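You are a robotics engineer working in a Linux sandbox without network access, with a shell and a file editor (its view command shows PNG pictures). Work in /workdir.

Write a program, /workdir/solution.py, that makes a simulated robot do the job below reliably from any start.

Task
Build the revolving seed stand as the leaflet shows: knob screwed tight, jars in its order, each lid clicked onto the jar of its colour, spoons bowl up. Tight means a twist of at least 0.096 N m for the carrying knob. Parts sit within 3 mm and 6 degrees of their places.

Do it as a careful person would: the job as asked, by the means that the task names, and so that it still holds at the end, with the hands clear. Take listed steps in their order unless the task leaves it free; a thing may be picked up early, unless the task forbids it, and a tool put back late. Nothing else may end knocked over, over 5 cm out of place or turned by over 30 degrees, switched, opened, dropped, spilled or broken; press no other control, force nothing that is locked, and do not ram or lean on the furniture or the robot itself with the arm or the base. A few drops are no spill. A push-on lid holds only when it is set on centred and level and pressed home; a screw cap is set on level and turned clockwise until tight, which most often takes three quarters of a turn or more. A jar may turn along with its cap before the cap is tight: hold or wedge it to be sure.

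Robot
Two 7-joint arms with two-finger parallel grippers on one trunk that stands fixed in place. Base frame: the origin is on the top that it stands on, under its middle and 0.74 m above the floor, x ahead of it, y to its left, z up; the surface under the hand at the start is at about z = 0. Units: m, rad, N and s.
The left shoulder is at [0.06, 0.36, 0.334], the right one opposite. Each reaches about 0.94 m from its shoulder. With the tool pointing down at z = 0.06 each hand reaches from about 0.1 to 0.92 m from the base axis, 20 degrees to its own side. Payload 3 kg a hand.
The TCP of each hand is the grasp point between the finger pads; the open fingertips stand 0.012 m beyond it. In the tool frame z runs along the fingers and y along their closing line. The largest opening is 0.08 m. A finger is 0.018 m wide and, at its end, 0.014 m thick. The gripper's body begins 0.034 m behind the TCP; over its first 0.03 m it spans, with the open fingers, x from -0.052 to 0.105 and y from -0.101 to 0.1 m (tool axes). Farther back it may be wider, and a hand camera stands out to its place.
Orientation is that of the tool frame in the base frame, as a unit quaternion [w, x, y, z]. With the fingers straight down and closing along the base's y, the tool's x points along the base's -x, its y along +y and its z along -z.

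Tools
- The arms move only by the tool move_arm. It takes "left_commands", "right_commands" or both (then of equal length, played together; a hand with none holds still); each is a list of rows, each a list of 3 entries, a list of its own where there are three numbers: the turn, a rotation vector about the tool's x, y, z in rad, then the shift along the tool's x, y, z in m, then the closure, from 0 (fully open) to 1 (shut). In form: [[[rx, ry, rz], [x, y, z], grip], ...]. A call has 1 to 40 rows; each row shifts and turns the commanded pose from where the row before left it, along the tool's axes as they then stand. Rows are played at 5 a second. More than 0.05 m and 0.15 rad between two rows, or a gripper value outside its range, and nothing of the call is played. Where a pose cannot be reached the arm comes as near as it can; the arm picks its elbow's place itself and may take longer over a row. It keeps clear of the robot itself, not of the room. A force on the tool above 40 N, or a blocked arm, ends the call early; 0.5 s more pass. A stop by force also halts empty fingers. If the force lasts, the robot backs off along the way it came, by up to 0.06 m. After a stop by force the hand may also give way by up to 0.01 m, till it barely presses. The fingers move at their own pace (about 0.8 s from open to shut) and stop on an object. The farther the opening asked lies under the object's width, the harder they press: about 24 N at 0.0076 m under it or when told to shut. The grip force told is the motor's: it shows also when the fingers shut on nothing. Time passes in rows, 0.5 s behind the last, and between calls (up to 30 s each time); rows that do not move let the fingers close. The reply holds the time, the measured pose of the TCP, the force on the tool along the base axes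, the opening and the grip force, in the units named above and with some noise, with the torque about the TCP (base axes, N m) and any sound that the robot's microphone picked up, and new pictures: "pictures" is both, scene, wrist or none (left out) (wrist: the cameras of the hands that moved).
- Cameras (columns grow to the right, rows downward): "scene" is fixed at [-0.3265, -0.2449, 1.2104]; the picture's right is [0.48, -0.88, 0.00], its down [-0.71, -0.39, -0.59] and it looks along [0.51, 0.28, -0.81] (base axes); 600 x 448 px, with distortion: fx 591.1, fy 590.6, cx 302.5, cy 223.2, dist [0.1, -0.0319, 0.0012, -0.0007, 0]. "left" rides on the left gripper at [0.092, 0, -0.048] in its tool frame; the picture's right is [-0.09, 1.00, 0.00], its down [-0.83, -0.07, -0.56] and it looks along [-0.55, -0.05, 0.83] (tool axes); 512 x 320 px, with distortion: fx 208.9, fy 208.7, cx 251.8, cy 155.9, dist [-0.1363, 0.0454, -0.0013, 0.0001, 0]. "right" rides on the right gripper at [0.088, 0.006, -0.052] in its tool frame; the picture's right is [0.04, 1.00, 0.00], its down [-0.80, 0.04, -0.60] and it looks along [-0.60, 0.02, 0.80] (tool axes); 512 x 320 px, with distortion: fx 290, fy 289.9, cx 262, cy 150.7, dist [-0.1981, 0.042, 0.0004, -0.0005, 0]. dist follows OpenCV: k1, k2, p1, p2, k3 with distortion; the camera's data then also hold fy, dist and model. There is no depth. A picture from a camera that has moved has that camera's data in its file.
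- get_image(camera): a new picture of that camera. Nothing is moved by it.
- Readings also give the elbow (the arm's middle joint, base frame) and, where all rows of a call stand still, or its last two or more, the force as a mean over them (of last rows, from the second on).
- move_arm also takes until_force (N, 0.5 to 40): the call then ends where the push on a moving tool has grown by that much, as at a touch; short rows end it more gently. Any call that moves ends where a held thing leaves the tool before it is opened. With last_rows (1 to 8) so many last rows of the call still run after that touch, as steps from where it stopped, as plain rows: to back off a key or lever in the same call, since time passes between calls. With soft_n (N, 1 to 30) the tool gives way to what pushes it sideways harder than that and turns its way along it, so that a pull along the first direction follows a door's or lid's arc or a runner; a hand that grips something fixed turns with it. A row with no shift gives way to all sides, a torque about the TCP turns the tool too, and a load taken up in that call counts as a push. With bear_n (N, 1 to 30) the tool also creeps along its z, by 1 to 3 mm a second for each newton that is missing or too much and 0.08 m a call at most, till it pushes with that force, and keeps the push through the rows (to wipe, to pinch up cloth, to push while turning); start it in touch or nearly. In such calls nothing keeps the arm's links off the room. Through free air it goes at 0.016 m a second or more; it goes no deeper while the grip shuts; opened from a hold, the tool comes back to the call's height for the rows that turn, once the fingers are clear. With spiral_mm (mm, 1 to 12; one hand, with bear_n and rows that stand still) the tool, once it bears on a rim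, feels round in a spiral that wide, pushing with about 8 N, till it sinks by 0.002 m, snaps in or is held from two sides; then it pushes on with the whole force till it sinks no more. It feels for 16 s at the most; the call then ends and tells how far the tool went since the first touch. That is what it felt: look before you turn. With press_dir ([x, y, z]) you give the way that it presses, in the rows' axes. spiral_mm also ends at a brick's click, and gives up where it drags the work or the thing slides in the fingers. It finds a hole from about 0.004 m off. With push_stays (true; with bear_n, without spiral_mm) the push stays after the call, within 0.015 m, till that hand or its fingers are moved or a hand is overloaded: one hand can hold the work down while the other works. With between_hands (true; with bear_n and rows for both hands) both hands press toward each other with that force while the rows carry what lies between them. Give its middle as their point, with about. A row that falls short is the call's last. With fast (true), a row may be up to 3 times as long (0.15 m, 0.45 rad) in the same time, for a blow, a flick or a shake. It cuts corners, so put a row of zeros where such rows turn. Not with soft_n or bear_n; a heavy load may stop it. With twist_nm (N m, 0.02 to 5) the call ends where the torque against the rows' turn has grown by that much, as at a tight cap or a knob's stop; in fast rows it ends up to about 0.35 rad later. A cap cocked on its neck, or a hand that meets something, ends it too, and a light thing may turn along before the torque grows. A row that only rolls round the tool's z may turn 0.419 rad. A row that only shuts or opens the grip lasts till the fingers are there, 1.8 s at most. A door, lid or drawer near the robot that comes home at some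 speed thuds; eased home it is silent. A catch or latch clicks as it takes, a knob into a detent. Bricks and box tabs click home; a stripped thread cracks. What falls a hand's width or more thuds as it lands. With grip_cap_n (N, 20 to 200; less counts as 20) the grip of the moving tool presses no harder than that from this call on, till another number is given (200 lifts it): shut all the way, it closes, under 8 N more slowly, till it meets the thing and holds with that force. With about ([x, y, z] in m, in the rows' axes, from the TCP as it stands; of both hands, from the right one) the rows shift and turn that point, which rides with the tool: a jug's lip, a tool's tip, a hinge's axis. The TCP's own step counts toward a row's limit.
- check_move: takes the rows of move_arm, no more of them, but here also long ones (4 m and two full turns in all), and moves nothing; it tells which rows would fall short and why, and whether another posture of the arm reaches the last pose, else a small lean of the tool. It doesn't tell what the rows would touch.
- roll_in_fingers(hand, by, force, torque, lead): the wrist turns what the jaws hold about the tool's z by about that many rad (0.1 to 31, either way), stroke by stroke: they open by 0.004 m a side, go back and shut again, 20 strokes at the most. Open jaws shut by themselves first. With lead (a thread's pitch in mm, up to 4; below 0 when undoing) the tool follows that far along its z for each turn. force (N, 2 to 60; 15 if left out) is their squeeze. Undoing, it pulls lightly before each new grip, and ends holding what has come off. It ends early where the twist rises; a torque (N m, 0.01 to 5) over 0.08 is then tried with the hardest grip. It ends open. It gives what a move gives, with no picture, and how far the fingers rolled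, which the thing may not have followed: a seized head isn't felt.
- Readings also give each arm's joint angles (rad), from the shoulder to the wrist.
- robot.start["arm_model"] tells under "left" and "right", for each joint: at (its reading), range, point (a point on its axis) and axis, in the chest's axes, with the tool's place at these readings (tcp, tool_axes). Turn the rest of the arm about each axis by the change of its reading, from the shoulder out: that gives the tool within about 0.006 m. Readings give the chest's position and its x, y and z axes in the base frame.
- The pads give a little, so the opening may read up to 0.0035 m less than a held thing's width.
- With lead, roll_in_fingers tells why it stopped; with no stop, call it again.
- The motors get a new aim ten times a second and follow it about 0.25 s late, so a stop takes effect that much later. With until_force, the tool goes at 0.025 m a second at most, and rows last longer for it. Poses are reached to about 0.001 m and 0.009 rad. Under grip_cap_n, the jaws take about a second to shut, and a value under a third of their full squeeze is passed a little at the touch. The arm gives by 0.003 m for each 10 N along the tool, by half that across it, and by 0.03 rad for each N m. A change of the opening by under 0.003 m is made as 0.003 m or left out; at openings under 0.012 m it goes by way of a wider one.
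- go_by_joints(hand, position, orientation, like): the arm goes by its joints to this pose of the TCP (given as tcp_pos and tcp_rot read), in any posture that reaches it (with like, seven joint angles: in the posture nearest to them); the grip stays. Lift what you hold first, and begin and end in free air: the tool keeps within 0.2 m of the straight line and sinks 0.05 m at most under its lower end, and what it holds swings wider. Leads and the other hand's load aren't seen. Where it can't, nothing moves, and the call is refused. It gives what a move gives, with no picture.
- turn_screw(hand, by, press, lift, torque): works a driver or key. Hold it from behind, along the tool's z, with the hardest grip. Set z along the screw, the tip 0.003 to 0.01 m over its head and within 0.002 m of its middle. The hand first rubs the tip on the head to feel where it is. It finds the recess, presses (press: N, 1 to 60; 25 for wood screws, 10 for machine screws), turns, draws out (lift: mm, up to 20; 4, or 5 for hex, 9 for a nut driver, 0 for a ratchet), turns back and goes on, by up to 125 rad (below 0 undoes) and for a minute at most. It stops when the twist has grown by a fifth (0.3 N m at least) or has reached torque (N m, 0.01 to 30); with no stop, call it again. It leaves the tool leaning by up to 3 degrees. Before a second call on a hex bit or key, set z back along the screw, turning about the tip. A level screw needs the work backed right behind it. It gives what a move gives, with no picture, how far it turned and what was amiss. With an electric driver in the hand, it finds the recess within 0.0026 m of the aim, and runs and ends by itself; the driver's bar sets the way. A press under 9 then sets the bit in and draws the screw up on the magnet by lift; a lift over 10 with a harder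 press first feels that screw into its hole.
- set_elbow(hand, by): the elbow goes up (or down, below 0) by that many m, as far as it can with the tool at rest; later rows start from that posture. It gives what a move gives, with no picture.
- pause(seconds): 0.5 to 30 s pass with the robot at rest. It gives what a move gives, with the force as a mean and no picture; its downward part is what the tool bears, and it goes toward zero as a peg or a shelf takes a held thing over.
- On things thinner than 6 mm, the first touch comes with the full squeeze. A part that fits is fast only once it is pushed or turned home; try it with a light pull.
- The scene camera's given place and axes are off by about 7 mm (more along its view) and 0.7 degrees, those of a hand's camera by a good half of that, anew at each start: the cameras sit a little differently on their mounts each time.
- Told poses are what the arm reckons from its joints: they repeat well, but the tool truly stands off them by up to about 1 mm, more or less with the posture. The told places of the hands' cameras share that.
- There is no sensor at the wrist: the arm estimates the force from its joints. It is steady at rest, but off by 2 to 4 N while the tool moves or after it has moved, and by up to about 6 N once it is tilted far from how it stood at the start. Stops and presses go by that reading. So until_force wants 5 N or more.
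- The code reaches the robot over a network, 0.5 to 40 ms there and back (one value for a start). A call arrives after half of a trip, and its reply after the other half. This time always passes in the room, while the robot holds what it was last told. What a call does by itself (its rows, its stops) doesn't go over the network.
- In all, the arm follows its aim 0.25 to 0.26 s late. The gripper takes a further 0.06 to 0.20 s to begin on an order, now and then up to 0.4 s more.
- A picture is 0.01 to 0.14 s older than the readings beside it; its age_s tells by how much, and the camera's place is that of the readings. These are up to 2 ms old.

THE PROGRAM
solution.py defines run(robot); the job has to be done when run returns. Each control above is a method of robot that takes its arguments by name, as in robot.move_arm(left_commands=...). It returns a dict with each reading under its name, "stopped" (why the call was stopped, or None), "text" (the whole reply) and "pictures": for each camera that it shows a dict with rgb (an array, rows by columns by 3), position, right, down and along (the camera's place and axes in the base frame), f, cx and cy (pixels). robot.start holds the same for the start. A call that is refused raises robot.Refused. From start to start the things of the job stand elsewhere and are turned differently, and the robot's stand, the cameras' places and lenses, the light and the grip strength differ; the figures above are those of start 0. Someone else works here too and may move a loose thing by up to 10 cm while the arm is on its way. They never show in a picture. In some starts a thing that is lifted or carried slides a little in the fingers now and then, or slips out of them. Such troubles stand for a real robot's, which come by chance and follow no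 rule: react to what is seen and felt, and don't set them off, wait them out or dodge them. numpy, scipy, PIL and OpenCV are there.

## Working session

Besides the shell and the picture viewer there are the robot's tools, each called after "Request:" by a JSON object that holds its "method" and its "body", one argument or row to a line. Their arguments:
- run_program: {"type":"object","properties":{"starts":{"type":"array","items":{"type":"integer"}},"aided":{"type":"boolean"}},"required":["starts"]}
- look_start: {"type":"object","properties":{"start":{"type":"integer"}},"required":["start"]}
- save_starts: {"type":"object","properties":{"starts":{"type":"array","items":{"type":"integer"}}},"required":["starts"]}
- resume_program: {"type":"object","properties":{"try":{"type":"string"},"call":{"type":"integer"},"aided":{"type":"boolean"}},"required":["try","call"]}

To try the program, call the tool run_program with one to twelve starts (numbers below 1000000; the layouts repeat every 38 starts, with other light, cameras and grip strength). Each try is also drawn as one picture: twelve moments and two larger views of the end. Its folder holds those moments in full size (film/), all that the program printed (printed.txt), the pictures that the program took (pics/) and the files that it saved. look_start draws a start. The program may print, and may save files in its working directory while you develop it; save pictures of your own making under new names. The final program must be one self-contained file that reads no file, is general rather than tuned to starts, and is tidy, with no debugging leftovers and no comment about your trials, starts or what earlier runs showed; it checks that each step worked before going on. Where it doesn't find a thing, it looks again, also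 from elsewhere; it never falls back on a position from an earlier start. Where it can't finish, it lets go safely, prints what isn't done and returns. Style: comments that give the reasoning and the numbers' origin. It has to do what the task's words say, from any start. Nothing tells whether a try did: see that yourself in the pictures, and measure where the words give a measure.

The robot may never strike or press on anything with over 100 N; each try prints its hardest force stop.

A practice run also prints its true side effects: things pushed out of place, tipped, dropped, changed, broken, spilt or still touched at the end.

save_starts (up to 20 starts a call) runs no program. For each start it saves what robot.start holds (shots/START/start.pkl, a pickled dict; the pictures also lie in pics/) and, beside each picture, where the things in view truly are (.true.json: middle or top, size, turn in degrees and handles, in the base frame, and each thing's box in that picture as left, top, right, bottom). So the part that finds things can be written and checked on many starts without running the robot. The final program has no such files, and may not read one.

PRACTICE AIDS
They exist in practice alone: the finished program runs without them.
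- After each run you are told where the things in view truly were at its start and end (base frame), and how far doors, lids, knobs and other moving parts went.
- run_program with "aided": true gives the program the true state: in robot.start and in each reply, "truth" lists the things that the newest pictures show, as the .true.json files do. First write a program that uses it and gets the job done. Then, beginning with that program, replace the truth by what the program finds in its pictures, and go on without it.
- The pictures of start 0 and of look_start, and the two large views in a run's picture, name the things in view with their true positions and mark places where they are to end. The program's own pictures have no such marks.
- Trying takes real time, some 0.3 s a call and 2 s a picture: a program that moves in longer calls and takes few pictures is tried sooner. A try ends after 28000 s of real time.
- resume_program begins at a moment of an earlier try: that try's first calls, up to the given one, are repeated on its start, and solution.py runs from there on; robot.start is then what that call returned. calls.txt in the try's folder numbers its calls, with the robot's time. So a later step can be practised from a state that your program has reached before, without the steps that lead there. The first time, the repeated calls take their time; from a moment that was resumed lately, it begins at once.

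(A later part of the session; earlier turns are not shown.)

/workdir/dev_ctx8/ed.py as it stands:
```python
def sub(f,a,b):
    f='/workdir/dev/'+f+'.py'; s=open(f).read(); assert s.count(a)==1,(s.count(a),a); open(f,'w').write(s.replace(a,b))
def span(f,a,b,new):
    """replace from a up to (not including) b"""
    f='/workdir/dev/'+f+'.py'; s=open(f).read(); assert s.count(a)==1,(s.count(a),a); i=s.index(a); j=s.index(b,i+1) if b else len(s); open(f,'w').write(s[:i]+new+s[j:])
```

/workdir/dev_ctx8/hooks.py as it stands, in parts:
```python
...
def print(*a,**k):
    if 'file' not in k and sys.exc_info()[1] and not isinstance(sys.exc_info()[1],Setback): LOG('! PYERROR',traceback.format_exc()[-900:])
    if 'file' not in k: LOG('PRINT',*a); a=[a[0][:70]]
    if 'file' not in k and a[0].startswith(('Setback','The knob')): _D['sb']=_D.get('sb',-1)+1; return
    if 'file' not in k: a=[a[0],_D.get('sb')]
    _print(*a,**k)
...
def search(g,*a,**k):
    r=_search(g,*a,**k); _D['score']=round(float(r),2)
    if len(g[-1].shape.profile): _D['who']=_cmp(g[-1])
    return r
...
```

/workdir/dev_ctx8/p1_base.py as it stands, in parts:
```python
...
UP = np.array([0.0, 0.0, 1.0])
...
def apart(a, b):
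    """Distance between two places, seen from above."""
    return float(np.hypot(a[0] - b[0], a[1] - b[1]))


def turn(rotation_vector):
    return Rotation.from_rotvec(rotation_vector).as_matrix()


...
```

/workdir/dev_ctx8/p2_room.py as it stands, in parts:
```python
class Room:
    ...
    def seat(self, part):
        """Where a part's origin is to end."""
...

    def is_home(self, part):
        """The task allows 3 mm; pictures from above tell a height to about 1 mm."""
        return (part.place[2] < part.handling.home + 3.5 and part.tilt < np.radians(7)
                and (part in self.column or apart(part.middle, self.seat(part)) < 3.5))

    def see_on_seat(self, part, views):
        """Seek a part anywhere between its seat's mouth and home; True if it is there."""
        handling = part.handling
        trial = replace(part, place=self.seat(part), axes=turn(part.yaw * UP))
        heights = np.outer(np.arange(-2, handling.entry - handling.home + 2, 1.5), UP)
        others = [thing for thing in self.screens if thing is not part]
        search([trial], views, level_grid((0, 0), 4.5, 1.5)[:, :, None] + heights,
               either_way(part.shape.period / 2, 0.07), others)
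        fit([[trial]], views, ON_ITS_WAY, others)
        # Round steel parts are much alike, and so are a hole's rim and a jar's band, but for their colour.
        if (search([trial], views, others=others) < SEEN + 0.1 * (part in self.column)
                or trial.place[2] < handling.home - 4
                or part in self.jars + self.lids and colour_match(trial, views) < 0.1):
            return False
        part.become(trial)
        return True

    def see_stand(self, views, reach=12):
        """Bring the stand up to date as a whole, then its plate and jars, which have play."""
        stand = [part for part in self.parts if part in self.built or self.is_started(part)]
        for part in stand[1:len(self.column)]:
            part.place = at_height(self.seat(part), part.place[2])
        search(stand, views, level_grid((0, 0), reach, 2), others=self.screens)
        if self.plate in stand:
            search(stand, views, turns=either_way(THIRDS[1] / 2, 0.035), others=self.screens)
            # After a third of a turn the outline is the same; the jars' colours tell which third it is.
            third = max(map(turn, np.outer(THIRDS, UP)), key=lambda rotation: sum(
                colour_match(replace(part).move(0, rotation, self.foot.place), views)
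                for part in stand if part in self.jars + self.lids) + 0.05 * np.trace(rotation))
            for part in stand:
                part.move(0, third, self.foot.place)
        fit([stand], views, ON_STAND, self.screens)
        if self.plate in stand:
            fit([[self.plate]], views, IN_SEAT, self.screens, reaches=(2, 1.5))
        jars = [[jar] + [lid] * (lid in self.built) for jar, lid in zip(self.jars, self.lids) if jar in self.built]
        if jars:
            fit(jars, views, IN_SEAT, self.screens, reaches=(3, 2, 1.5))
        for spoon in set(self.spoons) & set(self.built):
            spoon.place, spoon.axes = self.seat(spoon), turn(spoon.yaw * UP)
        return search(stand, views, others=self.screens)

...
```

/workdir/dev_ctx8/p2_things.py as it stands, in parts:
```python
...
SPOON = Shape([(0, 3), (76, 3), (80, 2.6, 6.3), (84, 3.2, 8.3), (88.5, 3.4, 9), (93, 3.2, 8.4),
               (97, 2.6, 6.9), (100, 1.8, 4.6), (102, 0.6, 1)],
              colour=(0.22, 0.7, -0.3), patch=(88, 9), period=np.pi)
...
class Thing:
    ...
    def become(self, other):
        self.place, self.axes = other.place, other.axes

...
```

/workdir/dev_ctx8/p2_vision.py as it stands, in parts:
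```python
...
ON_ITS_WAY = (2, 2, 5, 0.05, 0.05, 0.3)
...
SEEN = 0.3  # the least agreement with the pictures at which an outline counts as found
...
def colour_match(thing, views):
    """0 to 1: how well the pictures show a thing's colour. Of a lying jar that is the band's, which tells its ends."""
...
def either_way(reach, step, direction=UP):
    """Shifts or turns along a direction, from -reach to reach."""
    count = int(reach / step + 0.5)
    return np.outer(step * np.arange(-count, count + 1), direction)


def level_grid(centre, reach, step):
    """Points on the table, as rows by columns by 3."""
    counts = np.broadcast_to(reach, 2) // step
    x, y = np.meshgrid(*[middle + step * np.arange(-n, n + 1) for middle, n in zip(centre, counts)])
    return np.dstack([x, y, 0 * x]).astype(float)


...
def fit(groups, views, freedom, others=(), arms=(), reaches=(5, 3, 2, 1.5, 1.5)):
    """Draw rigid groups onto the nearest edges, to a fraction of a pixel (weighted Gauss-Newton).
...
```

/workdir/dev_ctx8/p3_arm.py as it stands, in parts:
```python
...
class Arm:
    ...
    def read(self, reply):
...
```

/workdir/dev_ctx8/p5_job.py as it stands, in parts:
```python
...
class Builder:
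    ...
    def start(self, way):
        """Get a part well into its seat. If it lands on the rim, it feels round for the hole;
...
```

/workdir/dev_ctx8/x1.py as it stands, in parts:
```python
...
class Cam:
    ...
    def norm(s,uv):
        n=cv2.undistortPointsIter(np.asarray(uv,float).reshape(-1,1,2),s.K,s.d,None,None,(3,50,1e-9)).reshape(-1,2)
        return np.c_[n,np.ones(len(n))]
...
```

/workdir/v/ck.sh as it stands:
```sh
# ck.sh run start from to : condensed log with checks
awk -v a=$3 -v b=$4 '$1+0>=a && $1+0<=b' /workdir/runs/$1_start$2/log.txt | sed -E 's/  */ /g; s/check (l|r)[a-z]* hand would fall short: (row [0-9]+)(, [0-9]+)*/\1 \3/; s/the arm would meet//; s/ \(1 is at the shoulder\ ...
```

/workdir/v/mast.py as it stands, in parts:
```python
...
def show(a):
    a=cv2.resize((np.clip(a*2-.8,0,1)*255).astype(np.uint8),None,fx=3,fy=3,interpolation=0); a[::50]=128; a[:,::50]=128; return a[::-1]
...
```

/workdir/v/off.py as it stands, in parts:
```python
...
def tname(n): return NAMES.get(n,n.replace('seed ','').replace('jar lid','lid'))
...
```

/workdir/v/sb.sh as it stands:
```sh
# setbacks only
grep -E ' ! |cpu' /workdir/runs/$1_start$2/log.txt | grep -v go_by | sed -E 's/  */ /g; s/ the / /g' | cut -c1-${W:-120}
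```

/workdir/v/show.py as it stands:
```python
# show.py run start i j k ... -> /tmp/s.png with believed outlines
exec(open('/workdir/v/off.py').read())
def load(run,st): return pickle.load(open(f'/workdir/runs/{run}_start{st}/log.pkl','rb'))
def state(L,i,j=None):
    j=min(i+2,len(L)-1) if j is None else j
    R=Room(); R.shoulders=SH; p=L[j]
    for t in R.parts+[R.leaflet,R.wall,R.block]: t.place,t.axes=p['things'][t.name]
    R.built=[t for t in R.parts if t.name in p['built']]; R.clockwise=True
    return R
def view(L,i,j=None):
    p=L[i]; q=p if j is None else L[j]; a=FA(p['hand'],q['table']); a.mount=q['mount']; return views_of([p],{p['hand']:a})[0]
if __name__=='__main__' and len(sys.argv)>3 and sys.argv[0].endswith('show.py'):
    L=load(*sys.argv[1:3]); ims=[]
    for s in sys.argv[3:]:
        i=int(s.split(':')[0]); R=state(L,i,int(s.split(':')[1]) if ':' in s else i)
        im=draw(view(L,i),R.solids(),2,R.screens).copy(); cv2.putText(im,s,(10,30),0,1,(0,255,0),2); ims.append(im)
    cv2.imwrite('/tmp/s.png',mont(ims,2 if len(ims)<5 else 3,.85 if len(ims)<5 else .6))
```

View /tmp/s.png

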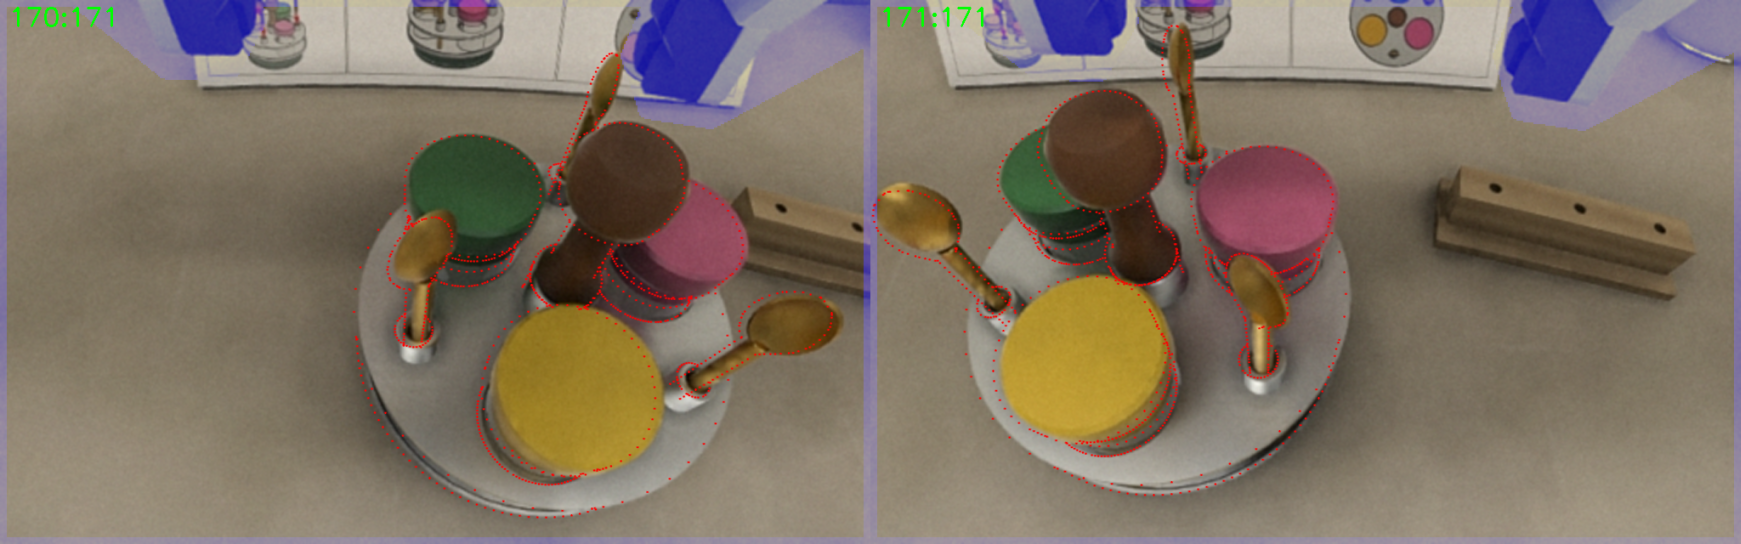

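```bash
cd /workdir && cat > /tmp/e1.py <<'EOF'
import sys; sys.path.insert(0,'/workdir/dev'); from ed import *
span('p2_room','    def is_home(self, part):','    def see_stand(self',
'''    def is_home(self, part):
        """The task allows 3 mm; pictures from above tell a height to about 1 mm. This low, the seat centres it."""
        return part.place[2] < part.handling.home + 3.5 and part.tilt < np.radians(7)

    def see_on_seat(self, part, views):
        """Seek a part at home, and anywhere up to its seat's mouth; True if it is there.

        A spoon's stem fits at any height, so the higher place has to fit clearly better to count.
        """
        handling, found = part.handling, []
        others = [thing for thing in self.screens if thing is not part]
        for top, doubt in ((2, 0), (handling.entry - handling.home + 2, 0.2 if part.shape is SPOON else 0.03)):
            trial = replace(part, place=self.seat(part), axes=turn(part.yaw * UP))
            search([trial], views, level_grid((0, 0), 4.5, 1.5)[:, :, None] + np.outer(np.arange(-2, top, 1.5), UP),
                   either_way(part.shape.period / 2, 0.07), others)
            fit([[trial]], views, ON_ITS_WAY, others)
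            found.append((search([trial], views, others=others) - doubt, trial))
        agreement, trial = max(found, key=lambda sighting: sighting[0])
        # Round steel parts are much alike, and so are a hole's rim and a jar's band, but for their colour.
        if (agreement < SEEN + 0.1 * (part in self.column) or trial.place[2] < handling.home - 4
                or part in self.jars + self.lids and colour_match(trial, views) < 0.1):
            return False
        part.become(trial)
        return True

''')
EOF
python3 /tmp/e1.py; cat dev/ed.py; grep -n "def see_stand" -B3 dev/p2_room.py
cat > v/t_seat.py <<'EOF'
# t_seat.py run start... : replay the close see_on_seat calls
exec(open('/workdir/v/show.py').read().split("if __name__")[0])
import re
run=sys.argv[1]; only=os.environ.get('ONLY','')
for st in sys.argv[2:]:
    L=load(run,st); pics=[]; n=0; last=None
    for line in open(f'/workdir/runs/{run}_start{st}/log.txt'):
        if '. pic' in line: pics.append(int(line.split()[-1]))
        m=re.search(r'see_on_seat (\w+) (\S+) ([a-z ]+\d?)\[(.*?)\](.*)',line)
        if not m or not re.search(only,m[3]): continue
        i=pics[-1]
        if L[i]['tcp'][2]>330: continue
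        R=state(L,i,i); R.clockwise=L[i]['cw']; V=[view(L,k,i) for k in pics[-2:]]
        part=next(p for p in R.parts if p.name==m[3])
        if part in R.built: R.see_stand(V)
        ok=R.see_on_seat(part,V); n+=1
        T=[t for k in pics[-2:] for t in L[k]['truth'] if tname(t['name'])==('spoon' if part.shape is SPOON else part.name)]
        if not T: print(st,line[:4],m[3],'no truth',ok); continue
        u=min(T,key=lambda u:apart(np.array(u['centre'])*1000,R.seat(part))); e=part.middle+L[i]['table']*UP-np.array(u['centre'])*1000
        if not ok or abs(e[2])>2.2 or not R.is_home(part) or m[1]!='True': print(st,line[:4],m[3],'was',m[1],m[2],m[4].split()[-1],'now',ok,R.is_home(part),part.place.round(1),'err',e.round(1),'tilt',round(np.degrees(part.tilt)),u['tilt'])
    print(st,n,'cases')
EOF
export OMP_NUM_THREADS=1; (python3 v/t_seat.py 045 17 8 18 32 35 > /tmp/a.txt 2>&1 &  python3 v/t_seat.py 045 9 10 11 14 16 > /tmp/b.txt 2>&1; wait); cat /tmp/a.txt /tmp/b.txt | cut -c1-170
```

```text
def sub(f,a,b):
    f='/workdir/dev/'+f+'.py'; s=open(f).read(); assert s.count(a)==1,(s.count(a),a); open(f,'w').write(s.replace(a,b))
def span(f,a,b,new):
    """replace from a up to (not including) b"""
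    f='/workdir/dev/'+f+'.py'; s=open(f).read(); assert s.count(a)==1,(s.count(a),a); i=s.index(a); j=s.index(b,i+1) if b else len(s); open(f,'w').write(s[:i]+new+s[j:])
112-        part.become(trial)
113-        return True
114-
115:    def see_stand(self, views, reach=12):
Still running in the background as job /tmp/bash_jobs.1000/ee72c4084eb2 (pid 9954).
```

```bash
cd /workdir && W=150 sh v/sb.sh 045 16; sh v/ck.sh 045 16 335 400 | cut -c1-140
```

```text
 378 379.2 ! drive_home sleeve isn't seen on stand score 0.14 sleeve[316.6 144.9 42.6]t0.4 err[-56.4 15.9 8. ]T117
 469 467.3 ! take fingers missed sleeve score 0.45 sleeve[371.3 123.8 44.4]t128.8 err[ 0.3 0.3 -3. ]T117
 520 537.7 ! advance no hand can go on with sleeve score 0.31 sleeve[387.9 137.7 11.8]t52.4 err[ 12.2 2. -23.7]T117
 628 632.5 ! see_part sleeve isn't where it was score 0.01 sleeve[371.7 121.5 9.9]t90.0 err[ 74. -74.2 -30.2]T117
 679 706.0 ! advance no hand can go on with sleeve score 0.2 sleeve[319. 206. -3.1]t85.9 err[ 21.5 12. -42.6]T117
 851 803.4 ! see_part sleeve isn't where it was score 0.0 sleeve[302.8 191.1 9.9]t90.0 err[ 92.3 24.7 -32.2]T115
 909 887.3 ! advance no hand can go on with sleeve score 0.15 sleeve[248.9 175.8 -5.6]t85.9 err[ 23.5 10.9 -47.1]T115
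1011 978.5 ! see_part sleeve isn't where it was score 0.19 sleeve[229. 170.4 45.4]t108.9 err[3.9 4.8 0.9]T115
1115 1075.6 ! see_part sleeve isn't where it was score 0.11 sleeve[227.5 171.6 43.3]t109.7 err[ 2.6 4.1 -1.3]T115
1228 1169.3 ! see_part sleeve isn't where it was score 0.13 sleeve[212.8 172.6 40.6]t74.5 err[2. 5.3 0.5]T115
1335 1268.3 ! see_part sleeve isn't where it was score 0.05 sleeve[217.2 158.3 43.4]t102.1 err[-8.1 -8.4 -0.3]T115
1440 1364.9 ! see_part sleeve isn't where it was score 0.12 sleeve[227.5 170.7 44.5]t106.8 err[2.4 5.2 0.2]T115
1544 1462.8 ! see_part sleeve isn't where it was score 0.17 sleeve[227.2 169.3 44.6]t108.6 err[2.2 4.1 0.1]T115
1952 1701.7 ! take fingers missed sleeve score 0.82 sleeve[349.8 159.1 -0. ]t0.0 err[-0.2 0.1 0.4]T0
2077 1798.0 ! approach sleeve slipped out of fingers score 0.65 sleeve[400.7 149.7 34.1]t6.9 err[-0.1 0.8 -0.6]T0
2379 2017.0 ! start sleeve met something over its seat score 0.61 sleeve[157.9 164.4 100.5]t18.3 err[ 0.8 2.3 -1.5]T155
2390 2038.3 < cpu 336
 335 334.9 . pic 41
 337 337.0 . r 7 [328.8 193.1 113. ] F [ 1. -0. -0.] M 0.06 w 18.6 28.2 
 338 337.0 . pic 42
 340 338.2 . r 3 [316.2 144.4 113.8] F [ 0. 1. -1.] M 0.16 w 18.6 28.9 
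 340 338.2 < see_stand 0.62 foot[316.1 144.7 0.6]t0.0 err[0.1 0.7 1. ]T0
 342 339.3 . r 2 [315.9 144.9 113.6] F [-0. 1. -2.] M 0.16 w 18.6 28.7 
 343 340.0 . r 1 {uf7} [315.2 145.6 113.3] F [-0. 0. -2.] M 0.11 w 18.6 29.0 
 343 340.0 > see_load [ 8.11 0. 13.82] [-0.44 0. -0.9 ]
 344 340.0 . pic 43
 344 340.0 < see_load 0.55 [ 1.54 0. 20.23] [-0.44 0. -0.9 ] sleeve[308.1 147.5 100.5]t0.2 err[-7.9 1.5 -3.1]T0
 345 341.3 . r 3 {uf7} [323.5 143.4 106.8] F [ 1. -0. -2.] M 0.04 w 18.6 28.4 
 346 342.1 . r 1 [323.1 142.4 106.8] F [ 1. 0. -2.] M 0.08 w 18.6 28.3 
 347 344.1 . r 8 {uf7} [323.4 142.1 100.9] F [ 1. 0. -1.] M 0.06 w 18.6 29.3 stopped in row 7 (right hand): touch
 347 344.1 < start miss [ 0.1 -0.7 43.6]
 348 345.3 . r 14 {uf10} [324.1 142.2 99.4] F [ 2. -0. -1.] M 0.0 w 18.0 28.7 stopped in row 3 (right hand): touch
 349 346.7 . r 21 {uf7} [323.7 142.5 99.4] F [ 1. -1. -1.] M -0.05 w 18.0 29.0 stopped in row 4 (right hand): touch
 350 347.8 . r 3 [324. 143. 99.4] F [ 1. -2. 5.] M -0.19 w 18.0 28.9 
 351 349.3 . r 5 [323.4 141.2 99.3] F [-2. -9. 17.] M 0.1 w 18.0 28.7 
 352 351.0 . r 5 [323.8 144.4 98.7] F [-1. -1. 18.] M -0.22 w 18.0 29.2 
 353 352.6 . r 5 [326.5 140.1 94.8] F [ 2. -10. 17.] M 0.14 w 18.2 28.8 
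 354 354.1 . r 5 [326.9 144.5 93.6] F [ 5. 1. 18.] M -0.02 w 18.2 28.3 
 355 355.7 . r 5 [327.7 139.9 89.1] F [ 5. -9. 14.] M 0.1 w 18.0 28.9 
 356 357.2 . r 5 [329.4 144.1 87.5] F [ 8. 0. 15.] M -0.07 w 18.2 28.9 
 357 358.7 . r 5 [330. 139.6 83.9] F [ 7. -11. 15.] M 0.16 w 18.2 28.3 
 358 360.3 . r 5 [329.7 142.5 77.7] F [12. 4. 4.] M -0.05 w 18.2 28.6 
 359 361.8 . r 5 [329.1 138.8 74. ] F [ 8. -8. 4.] M 0.16 w 18.2 29.1 
 360 363.3 . r 5 [329.9 143.9 73.7] F [8. 3. 8.] M -0.13 w 18.2 29.1 
 361 364.9 . r 5 [329.8 139.4 67.5] F [ 8. -6. 2.] M 0.1 w 18.2 28.6 
 362 366.4 . r 5 [329.6 142.8 65.2] F [8. 2. 4.] M -0.2 w 18.2 29.0 
 363 367.9 . r 5 [329.3 139.9 61.2] F [ 8. -5. 4.] M 0.07 w 18.0 29.5 
 364 369.5 . r 5 [329.4 142.3 58.7] F [8. 1. 2.] M -0.13 w 18.0 29.2 
 365 371.0 . r 5 [329.3 139.6 55.1] F [ 6. -6. 0.] M 0.13 w 18.0 29.2 
 366 371.8 . r 1 [329.1 139.8 55.3] F [ 6. -4. -3.] M 0.11 w 18.0 29.0 
 366 371.8 < lower felt -2.0
 367 373.1 . r 1 [329. 139.9 55.2] F [0. 0. 0.] M 0.07 w 27.2 0.1 
 368 374.8 . r 6 [326.1 141.2 116.4] F [ 1. -1. -2.] M 0.06 w 27.2 0.0 
 372 376.5 . r 5 [291.8 101.2 134.9] F [1. 1. 0.] M -0.06 w 80.0 0.1 
 373 376.5 . pic 44
 375 377.9 . r 4 [341.6 188.2 134.7] F [ 1. -1. 1.] M -0.11 w 80.0 0.0 
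 376 377.9 . pic 45
 378 379.2 . r 3 [316. 144.9 134.4] F [ 0. -0. 1.] M 0.01 w 80.0 0.1 
 378 379.2 < see_on_seat False 0.14 sleeve[316.6 144.9 42.6]t0.4 err[-56.4 15.9 8. ]T117
 378 379.2 ! drive_home the sleeve isn't seen on the stand score 0.14 sleeve[316.6 144.9 42.6]t0.4 err[-56.4 15.9 8. ]T117
 378 379.2 PRINT Setback: the sleeve isn't seen on the stand.
 379 380.3 . r 3 [316.1 144.3 174.4] F [ 0. -1. -2.] M 0.12 w 80.0 0.0 
 381 387.3 . r 32 [ 255.9 -560. 372.9] F [ 1. 0. -0.] M -0.06 w 80.0 0.0 
 383 393.1 . l 20 [ 79.2 81.7 373.6] F [-0. -3. -0.] M 0.07 w 20.2 0.2 
 384 393.1 . pic 46
 386 394.9 . l 6 [234.3 141.1 373.2] F [-2. -2. 0.] M -0.03 w 20.2 0.1 
 387 394.9 . pic 47
 389 397.0 . l 7 [330.9 292.2 372.9] F [-1. -2. -1.] M -0.01 w 20.2 0.1 
 390 397.0 . pic 48
 392 398.4 . l 4 [323.5 264.7 372.8] F [-1. -1. -1.] M -0.06 w 20.2 0.0 
 393 398.4 . pic 49
 395 400.7 . l 8 [305.8 495.4 373.5] F [-1. -1. -0.] M 0.02 w 20.2 0.1 
 396 400.7 . pic 50
 398 402.3 . l 5 [255.7 561.2 372.7] F [ 0. -2. -0.] M 0.07 w 20.2 0.0 
 400 407.6 . r 20 [ 78.8 -81.5 374.6] F [ 1. -1. 0.] M -0.03 w 19.6 0.0 
```

```bash
cd /workdir && sh v/ck.sh 045 16 305 335 | cut -c1-160 | grep -v check; python3 v/show.py 045 16 40:41 42:42 43:43 43:44
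```

```text
 305 306.0 r , 37 (row 23:  the other arm; short by 0.011 0.017 A
 308 306.0 r , 31 (row 19:  the other arm; short by 0.03 0.0 A
 309 306.0 r , 35 (row 23:  the other arm; short by 0.03 0.0 A
 312 306.0 r , 32 (row 20:  the other arm; short by 0.01 0.0 A
 313 306.0 r , 37 (row 25:  the other arm; short by 0.01 0.0 A
 316 306.0 > take === sleeve right [225.1 300.8 16.2 2.9 -0.4] -> [316. 144.8 60.7 2.9 -0.4] seat=True
 317 306.0 r , 23 (row 18:  the other arm; short by 0.028 0.0 A
 318 306.0 r , 28 (row 23:  the other arm; short by 0.027 0.0 A
 320 315.7 . r 25 [ 493.3 -241. 372.7] F [ 0. -0. -1.] M 0.0 w 36.0 0.1 
 321 322.1 . r 24 [214.7 267.2 69. ] F [ 2. 0. -1.] M 0.09 w 36.0 0.0 
 322 322.1 . pic 38
 324 323.8 . r 3 [233. 334.8 69.1] F [ 1. -0. -1.] M 0.05 w 36.0 0.1 
 325 323.8 . pic 39
 327 324.8 . r 2 [225.1 300.4 69.3] F [ 0. 0. -1.] M 0.08 w 36.0 0.0 
 327 324.8 < see_part 0.81 sleeve[224.8 300.5 -0. ]t0.0 err[-0.2 0.5 0.4]T0
 328 325.5 . r 1 [223.5 300.6 61.4] F [ 1. 1. -1.] M 0.03 w 36.0 0.0 
 329 328.3 . r 11 {uf7} [225. 300.7 9.9] F [ 2. -0. -2.] M 0.1 w 36.0 0.1 
 330 329.4 . r 1 [225. 300.6 9.8] F [ 2. -0. -2.] M 0.1 w 18.6 29.1 
 331 331.1 . r 6 [225.7 300.8 45.1] F [ 2. -1. -2.] M 0.0 w 18.6 29.2 
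 331 331.1 > see_load [ 6.78 0. 14.38] [-0.44 -0. -0.9 ]
 332 331.1 . pic 40
 332 331.1 < see_load 0.61 [ 8.11 0. 13.82] [-0.44 0. -0.9 ] sleeve[226.9 300.5 35.2]t0.1 err[ 0.9 -0.5 0.6]T0
 334 334.9 . r 15 [304.7 96.7 114.2] F [-0. -1. -0.] M 0.0 w 18.6 28.9 
 335 334.9 . pic 41
```

View /tmp/s.png

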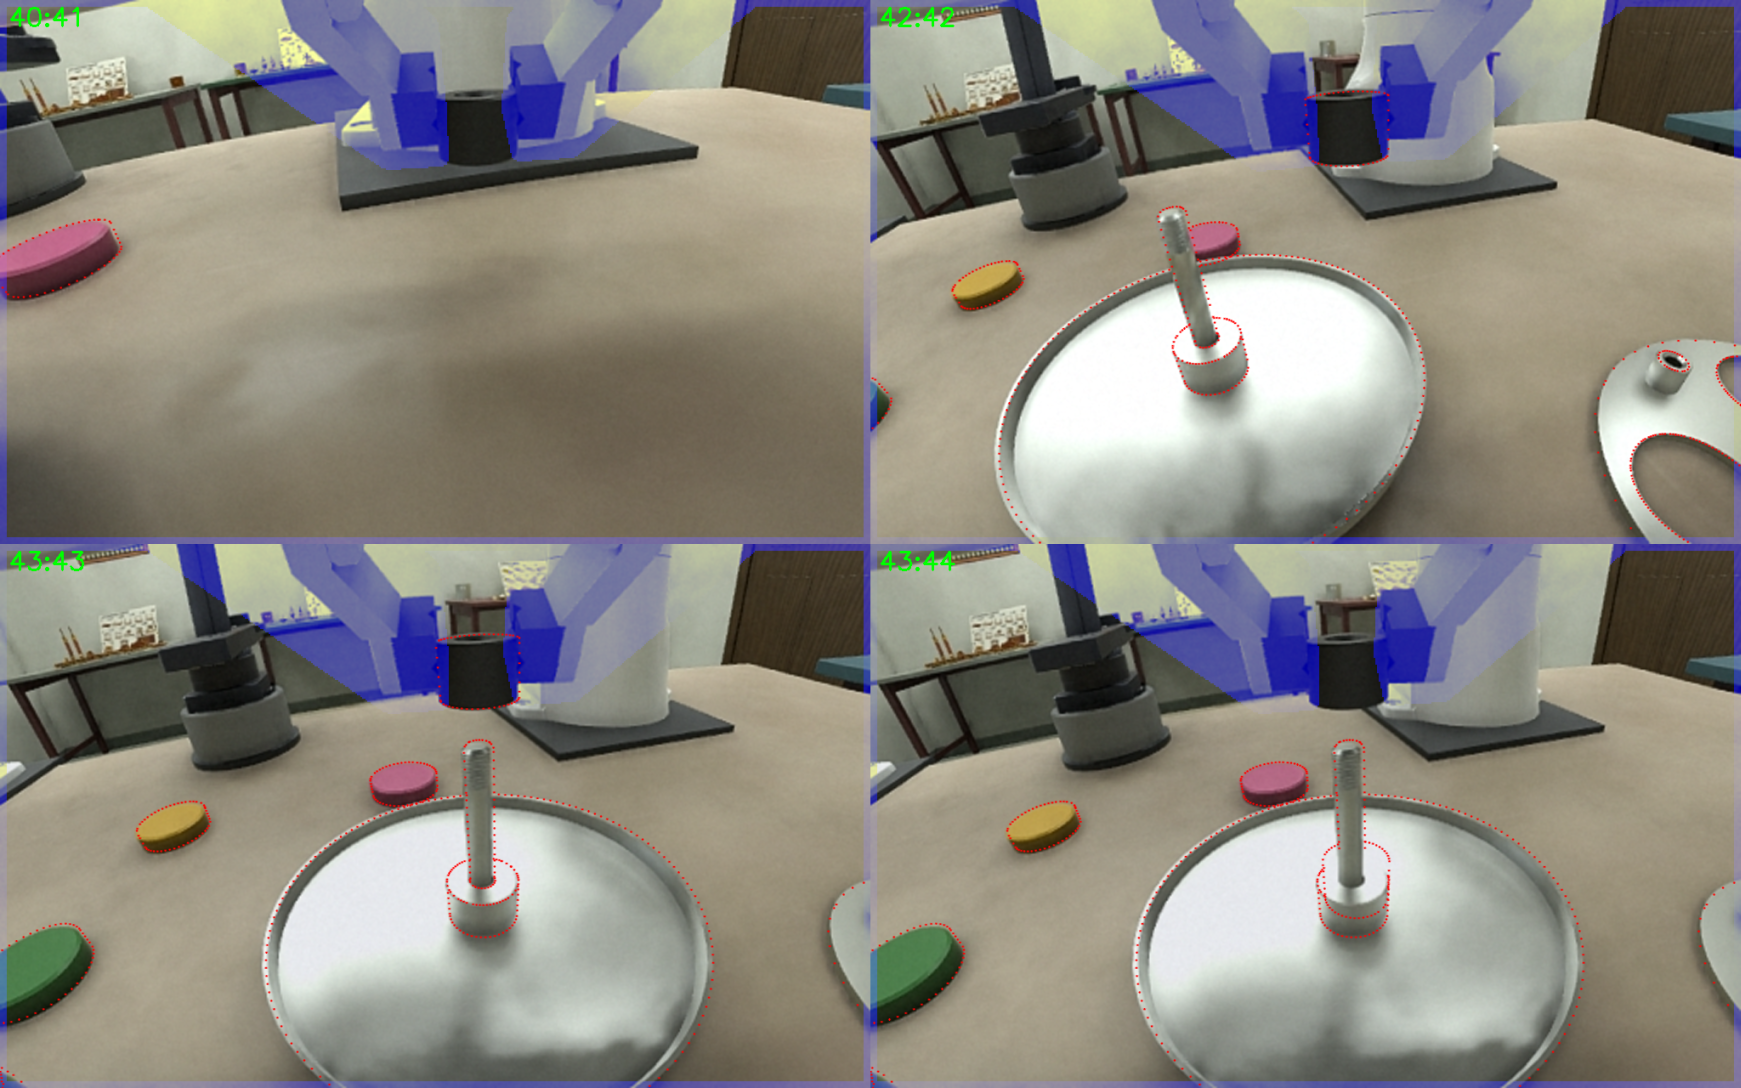

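```bash
cd /workdir && cat > v/slides.py <<'EOF'
import re,sys,glob,numpy as np
np.set_printoptions(precision=1,suppress=True)
f=lambda s:np.array([float(x) for x in s.split()])
n=0
for run in sys.argv[1:]:
  for d in sorted(glob.glob(f'/workdir/runs/{run}_start*/log.txt')):
    lean=0
    for line in open(d):
        m=re.search(r'take === .*? (left|right) \[(.*?)\]',line)
        if m: lean=f(m[2])[4]
        if '. pic' in line: pic=line.split()[-1]
        m=re.search(r'> see_load \[(.*?)\] \[(.*?)\]',line)
        if m: a=f(m[1]); aa=f(m[2])
        m=re.search(r'< see_load (\S+) \[(.*?)\] \[(.*?)\] ([a-z ]+\d?)\[(.*?)\]t(\S+) err\[(.*?)\]T(\d+)',line)
        if m:
            n+=1; b=f(m[2]); e=f(m[7])
            if (np.linalg.norm(b-a)>2.5 or np.linalg.norm(e[:2])>2.5) and 'spoon' not in m[4]: print(d[14:-8].replace('_start',' '),line[:4],'p'+pic,m[4],lean,m[1],'d',b-a,'err',e,'t',m[6],m[8],'z',round(f(m[5])[2]))
print(n)
EOF
ls runs | sed 's/_start.*//' | uniq -c | tail -14 | tr '\n' ' '; python3 v/slides.py 04[0-5] 03[4-9] | cut -c1-140 | tail -60; cat /tmp/a.txt /tmp/b.txt | cut -c1-170
```

```text
      1 032       1 033       6 034       2 035       6 036       1 037       1 038       2 039       1 040       1 041       1 042       2 043       2 044      10 045 045 10  444 p50 plate 0.0 0.51 d [ 1.9  0.2 -2.3] err [-0.2 -0.8  3.2] t 0.1 0 z 38
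045 10  734 p77 knob 0.0 0.56 d [-2.7  0.  -0.2] err [ 2.  -1.   0.4] t 85.9 86 z 47
045 11  156 p19 knob 0.0 0.54 d [-1.3 -0.1  0.2] err [ 2.2 -1.2 -0. ] t 85.9 86 z 47
045 11  711 p66 knob 0.0 0.72 d [-1.3 -0.  -0.1] err [ 2.3 -1.7 -0. ] t 0.1 0 z 35
045 16  344 p43 sleeve -0.4 0.55 d [-6.6  0.   6.4] err [-7.9  1.5 -3.1] t 0.2 0 z 100
045 16 1665 p226 sleeve 0.8 0.59 d [ 4.8  0.  -0.8] err [-0.1  0.7  7.7] t 110.2 117 z 87
045 18 1301 p120 green lid 0.0 0.41 d [-8.2  0.1  2.9] err [ 8.  -2.2 -2.6] t 9.5 0 z 100
045 18 1474 p150 green lid 0.0 0.37 d [-5.2  0.  -0.1] err [ 5.3 -1.   0.8] t 0.2 0 z 103
045 18 1596 p168 green lid 0.0 0.44 d [-5.4  0.  -1.1] err [ 6.4 -0.8  1.5] t 0.3 0 z 104
045 18 1612 p171 green lid 0.0 0.46 d [-3.  0. -1.] err [ 8.6 -2.2  2.9] t 9.2 0 z 105
045 18 1871 p202 pink lid 0.0 0.41 d [-3.6  0.   3.6] err [-0.4 -0.6 -2.2] t 18.4 0 z 100
045 18 2023 p232 pink lid 0.0 0.41 d [-3.5  0.1  1.9] err [-0.1 -1.2 -1. ] t 13.8 0 z 101
045 35  764 p79 knob 0.0 0.69 d [-0.2 -0.4  0. ] err [-0.3  2.7  0.3] t 0.1 0 z 103
045 8  116 p19 bearing 0.7 0.66 d [-5.4 -0.   4.6] err [ 1.   1.  -6.4] t 0.1 0 z 28
045 8 1462 p214 green jar 1.0 0.5 d [-5.5  0.1  2.6] err [ 2.6 -0.6 -5. ] t 0.1 0 z 29
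045 8 1533 p222 green jar 0.4 0.54 d [-1.7  0.   4.7] err [ 0.3  0.3 -2.2] t 0.2 4 z 69
045 8 1804 p250 yellow jar 0.4 0.49 d [-0.7  0.2  4.9] err [-0.3  1.6 -4.8] t 90.0 90 z 51
045 8 2180 p292 yellow lid -0.4 0.58 d [-1.9 -0.   2. ] err [-4.  -1.3  0.8] t 1.8 3 z 102
045 9  956 p116 plate 0.0 0.28 d [ 0.4  0.1 -0.5] err [  19.7 -188.5   68.6] t 0.4 0 z 104
045 9 1039 p121 knob -0.4 0.65 d [-7.1  0.   4.4] err [-9.3  1.  35. ] t 86.0 86 z 46
045 9 1137 p131 knob 0.0 0.57 d [-1.4  0.2  0.1] err [-86.4 -51.9  51.1] t 0.1 86 z 35
045 9 1149 p134 knob 0.0 0.62 d [ 0.6 -0.2  0.2] err [ -77.3 -343.4  119.3] t 0.4 86 z 103
045 9 1372 p142 green jar 0.4 0.63 d [0.3 0.2 0. ] err [175.9  13.4  75.4] t 0.2 0 z 76
045 9 1427 p150 pink jar 0.4 0.41 d [-0.1 -0.  -0.2] err [-28.6 309.9  76.6] t 0.4 0 z 76
045 9 1548 p158 yellow jar 0.0 0.61 d [-0.2 -0.1  3. ] err [ 83.1 100.4  72.5] t 0.1 0 z 73
045 9 1613 p166 green lid 0.4 0.46 d [0.2 0.  0.1] err [-127.9 -170.1  103.1] t 0.6 0 z 103
045 9 2841 p277 yellow lid -0.4 0.59 d [-2.4  0.   0.8] err [ 0.1 -1.7  0.8] t 179.9 180 z 47
034 22  133 p13 foot 0.8 0.38 d [-0.   0.8  0.1] err [ 5.3 -1.4  0.3] t 0.8 0 z 35
034 22  673 p79 knob 0.0 0.34 d [-2.7  0.  -0.8] err [ 7.1 -5.6  1.1] t 86.0 87 z 47
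034 22 1115 p110 yellow jar 0.0 0.45 d [-1.2  0.9 -1.9] err [ 5.9 -1.2  1.8] t 1.1 0 z 36
034 22 1127 p113 yellow jar 0.0 0.3 d [ 3.   0.3 -0.2] err [6.4 0.3 3.6] t 3.5 1 z 75
034 22 1197 p127 yellow jar 0.0 0.57 d [ 7.2 -0.4  0.9] err [0.6 1.2 0.5] t 0.2 0 z 65
034 3  311 p47 dish 0.7 0.74 d [-0.8 -0.2  0.3] err [2.3 1.4 0.5] t 0.9 0 z 34
034 3  870 p87 green jar 0.4 0.67 d [2.6 0.4 2.7] err [-1.2  2.3  3.3] t 2.4 0 z 74
034 3 1003 p101 yellow jar 0.4 0.54 d [-2.6 -0.2 -1. ] err [ 1.2 -0.6  1.3] t 2.8 3 z 76
034 32 1018 p52 knob 0.0 0.55 d [-1.6  0.  -1.9] err [0.4 1.8 1.1] t 88.4 86 z 49
034 32 1156 p69 knob 0.8 0.74 d [-2.3 -0.2  1.8] err [-0.1  0.8 -0.6] t 82.6 85 z 43
034 32 1519 p107 pink jar 0.4 0.46 d [-9.5  0.1  0.5] err [ 6.8 -1.2 -4.9] t 14.9 0 z 32
034 32 1531 p110 pink jar 0.4 0.45 d [ 1.5 -0.4 -1.1] err [-2.5 -2.9 -3.9] t 0.2 13 z 77
034 35  684 p79 knob 0.6 0.68 d [-2.6 -0.1  3.1] err [-1.6  0.3 -3.1] t 81.6 85 z 42
036 22  408 p45 sleeve -0.4 0.57 d [-6. -0.  5.] err [-6.2 -4.  -1.5] t 0.3 0 z 34
036 22  420 p48 sleeve -0.4 0.62 d [ 0.4 -0.  -0.3] err [-1.3 -6.2 -1. ] t 0.1 0 z 103
036 3   87 p19 sleeve 0.0 0.49 d [-0.9  0.  -0.1] err [ 2.3 -1.3  0.6] t 0.0 0 z 34
036 3  297 p49 dish 0.7 0.73 d [-1.  -0.  -0.2] err [2.8 1.4 0.5] t 0.1 0 z 35
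036 3  594 p76 knob -0.4 0.53 d [4.9 0.5 3.7] err [0.6 1.4 0. ] t 76.8 85 z 42
036 3 1074 p111 pink jar -0.4 0.73 d [-1.7 -0.7  4.1] err [ 0.6  2.4 -2.7] t 89.9 90 z 54
036 32  246 p30 dish 0.7 0.64 d [-5.3  0.1  6.1] err [ 0.8 -0.2 -0.3] t 0.5 1 z 95
036 37  354 p45 sleeve 0.0 0.64 d [-1.8 -0.  -0.2] err [-2.5  0.8  0.4] t 0.2 0 z 34
606
9  831 dish was True 0.6 28.8 now True True [ 341.8 -116.7   28.8] err [-0.4  0.1  2.7] tilt 1 1
9  975 plate no truth True
9 1262 knob no truth True
9 1389 green jar no truth True
9 1445 pink jar no truth True
9 1566 yellow jar no truth True
9 1634 green lid no truth True
9 25 cases
10  559 plate was True 0.64 61.2 now True True [407.4  68.1  61.2] err [-1.6 -0.9  2.5] tilt 0 0
10 7 cases
11 20 cases
14  168 bearing was True 0.8 20.1 now True False [314.2 121.3  20. ] err [ 0.9  0.3 -0.6] tilt 4 1
14 21 cases
16  378 sleeve was False 0.14 42.6 now False True [322.7 143.5  42.5] err [-50.3  14.6   7.9] tilt 0 117
16 3 cases
```

```bash
cd /workdir && cat > v/trueslide.py <<'EOF'
import pickle,sys,glob,numpy as np,re
np.set_printoptions(precision=1,suppress=True)
NAMES={'iron stand foot':'foot','thrust bearing':'bearing','turning dish':'dish','spacer sleeve':'sleeve','jar plate':'plate','carrying knob':'knob','seed spoon':'spoon'}
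tn=lambda n:NAMES.get(n,n.replace('seed ','').replace('jar lid','lid'))
N=0
for run in sys.argv[1:]:
  for d in sorted(glob.glob(f'/workdir/runs/{run}_start*/log.pkl')):
    L=pickle.load(open(d,'rb')); prev=None; txt=open(d[:-3]+'txt').read().split('\n')
    ev=[(int(l.split()[0]),'take' if '> take' in l else 'touch') for l in txt if l[:4].strip().isdigit() and ('> take' in l or 'stopped' in l)]
    for i,p in enumerate(L):
        if not p.get('load') or not p['truth']: prev=None; continue
        T=[t for t in p['truth'] if tn(t['name'])==re.sub(r' \d','',p['load'])]
        if not T: continue
        u=min(T,key=lambda t:np.linalg.norm(np.array(t['centre'])*1000-p['tcp'])); c=(np.array(u['centre'])*1000-p['tcp'])@p['axes']
        if prev:
            e=[k for n,k in ev if prev[1]<n<=p['n']]; N+=1
            if 'take' not in e and np.linalg.norm(c-prev[0])>1.8 and 'touch' not in e: print(d[14:-8].replace('_start',' '),p['n'],'p',i,p['load'],'d tool',c-prev[0],'d base',p['axes']@(c-prev[0]),'tilt',prev[2],u['tilt'],set(e))
        prev=(c,p['n'],u['tilt'])
print(N)
EOF
python3 v/trueslide.py 04[0-5] 03[0-9] 02[5-9] | cut -c1-150 | tail -40;  cat /tmp/a.txt | cut -c1-170
```

```text
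045 11 988 p 89 green jar d tool [ 2.3 -2.   0.5] d base [-1.7  2.6  0.3] tilt 0 0 set()
045 18 2014 p 230 pink lid d tool [-1.9 -0.2  0.4] d base [-1.4 -1.3 -0.4] tilt 0 0 set()
045 35 755 p 77 knob d tool [ 2.5 -0.2  1.5] d base [-0.4 -2.4 -1.5] tilt 0 0 set()
045 35 1033 p 93 pink jar d tool [1.5 0.1 1.4] d base [ 0.8 -1.2 -1.4] tilt 0 0 set()
045 35 1537 p 122 pink lid d tool [2.6 0.2 1.9] d base [ 1.5 -2.1 -1.9] tilt 0 0 set()
045 8 1524 p 220 green jar d tool [-1.7  0.5  2. ] d base [ 0.5 -0.9 -2.5] tilt 0 4 set()
045 8 1603 p 228 pink jar d tool [ 1.8 -0.  -0.7] d base [ 1.6 -0.9  0.7] tilt 0 1 set()
045 8 2171 p 290 yellow lid d tool [ 3.1 -0.9 -0.3] d base [ 2.3  2.  -1.1] tilt 0 4 set()
034 3 315 p 48 dish d tool [-0.3  1.5 -1.1] d base [1.  1.5 0.7] tilt 0 1 set()
034 3 864 p 86 green jar d tool [-1.8  0.8  3.5] d base [ 1.  -0.  -3.9] tilt 0 0 set()
034 3 1380 p 141 yellow lid d tool [-1.   0.6  1.9] d base [-0.2  0.7 -2.1] tilt 0 3 set()
034 35 744 p 85 knob d tool [ 1.2 -0.8  1.2] d base [ 0.5 -1.4 -1.2] tilt 0 0 set()
036 13 246 p 35 dish d tool [-1.5 -0.2  1.7] d base [ 0.  -0.1 -2.3] tilt 0 9 set()
036 22 274 p 31 bearing d tool [-0.2 -0.2  2.2] d base [ 0.1  1.3 -1.8] tilt 0 2 set()
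036 32 246 p 30 dish d tool [-5.3  0.2  5.9] d base [ 0.1  0.2 -7.9] tilt 0 1 set()
025 1 113 p 23 bearing d tool [-2.7  0.3  4.5] d base [-0.8 -0.4 -5.2] tilt 0 2 set()
025 7 573 p 75 pink jar d tool [2.3 0.8 0.3] d base [ 2.4  0.2 -0.3] tilt 0 0 set()
027 0 353 p 59 plate d tool [-1.1  1.   1.3] d base [ 1.   0.6 -1.6] tilt 0 1 set()
027 7 424 p 71 plate d tool [-2.3 -0.4  1.8] d base [ 0.6 -0.4 -2.9] tilt 0 0 set()
027 7 1210 p 152 spoon 2 d tool [-1.4 -0.1  1.2] d base [ 0.9  1.1 -1.2] tilt 0 2 set()
929
```

```bash
cd /workdir && sh v/ck.sh 045 18 1283 1316 | cut -c1-150 | grep -v check | head -28; python3 v/show.py 045 18 120:120 150:150 202:202 232:232;  cat /tmp/a.txt | cut -c1-170
```

```text
1284 1252.4 . l 2 [ 360.6 -329. 65.7] F [ 2. -0. -2.] M -0.15 w 64.1 0.1 
1284 1252.4 < see_part 0.68 green lid[ 360.1 -329.1 0. ]t0.0 err[1.1 0.9 0.4]T0
1285 1253.2 . l 1 [ 359.4 -329.3 57. ] F [ 1. -1. -2.] M -0.05 w 64.1 0.1 
1286 1255.9 . l 11 {uf7} [ 360.2 -329.3 5.1] F [ 1. -2. -1.] M -0.01 w 64.1 0.1 
1287 1257.5 . l 1 [ 360.2 -329.4 5.2] F [ 1. -2. -1.] M -0.01 w 45.8 27.7 
1288 1259.4 . l 6 [ 360.5 -329.4 40.5] F [ 2. -0. -2.] M -0.3 w 45.8 27.8 
1288 1259.4 > see_load [ 0.21 -0. 13.79] [-0. 0. -1.]
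1289 1259.4 . pic 117
1289 1259.4 < see_load 0.51 [-0.17 0.02 13.63] [-0. 0. -1.] green lid[ 360.7 -329.4 35.5]t0.2 err[ 0.7 -0.4 0.9]T0
1291 1263.0 . l 14 [ 332.6 -139.9 155.6] F [ 3. -0. -2.] M -0.24 w 45.8 27.5 
1292 1263.0 . pic 118
1294 1268.4 . l 24 [ 308.2 -237.3 154.7] F [ 1. -1. -2.] M -0.16 w 45.8 27.7 
1295 1268.4 . pic 119
1297 1269.6 . l 3 [ 320. -188.3 155.2] F [ 2. -1. -2.] M -0.11 w 45.8 28.0 
1297 1269.6 < see_stand 0.68 foot[ 280.8 -172. 1.9]t0.2 err[-0.2 0.9 2.8]T0 plate yaw -23.1 t0.3 [-0.04 -0.43 59.21]
1299 1275.0 . l 2 [ 320.8 -189.2 155. ] F [ 2. -1. -1.] M -0.03 w 45.8 27.8 
1300 1277.5 . l 10 {uf7} [ 319.7 -189.4 107.9] F [ 1. -1. -1.] M 0.03 w 45.8 27.6 
1300 1277.5 > see_load [-0.17 0.02 13.63] [-0. 0. -1.]
1301 1277.5 . pic 120
1301 1277.5 < see_load 0.41 [-8.34 0.08 16.49] [ 0.16 -0. -0.99] green lid[ 327.9 -191.4 100.1]t9.5 err[ 8. -2.2 -2.6]T0
1302 1278.6 . l 2 {uf7} [ 314.1 -187.1 103.5] F [ 3. -0. -1.] M -0.04 w 45.8 27.2 
1303 1281.0 . l 8 {uf7} [ 315.5 -187.6 98.4] F [1. 0. 0.] M -0.05 w 45.8 28.0 stopped in row 8 (left hand): touch
1303 1281.0 < start miss [ 1.6 -0.6 6.4]
1304 1281.7 . l 1 [ 315.1 -187.9 97.9] F [ 3. -1. 4.] M -0.09 w 45.8 28.0 
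1305 1282.5 . l 1 [ 315.3 -187.8 97.3] F [ 3. -1. 5.] M -0.09 w 45.8 28.1 
1306 1283.2 . l 1 [ 314.9 -187.8 96.2] F [ 4. -0. 5.] M -0.07 w 46.1 28.1 
1307 1283.9 . l 1 [ 314.7 -187.9 94.7] F [3. 0. 4.] M 0.04 w 46.1 27.6 
1308 1284.7 . l 1 [ 314.1 -187.6 93.4] F [2. 0. 4.] M 0.01 w 46.1 27.7 
```

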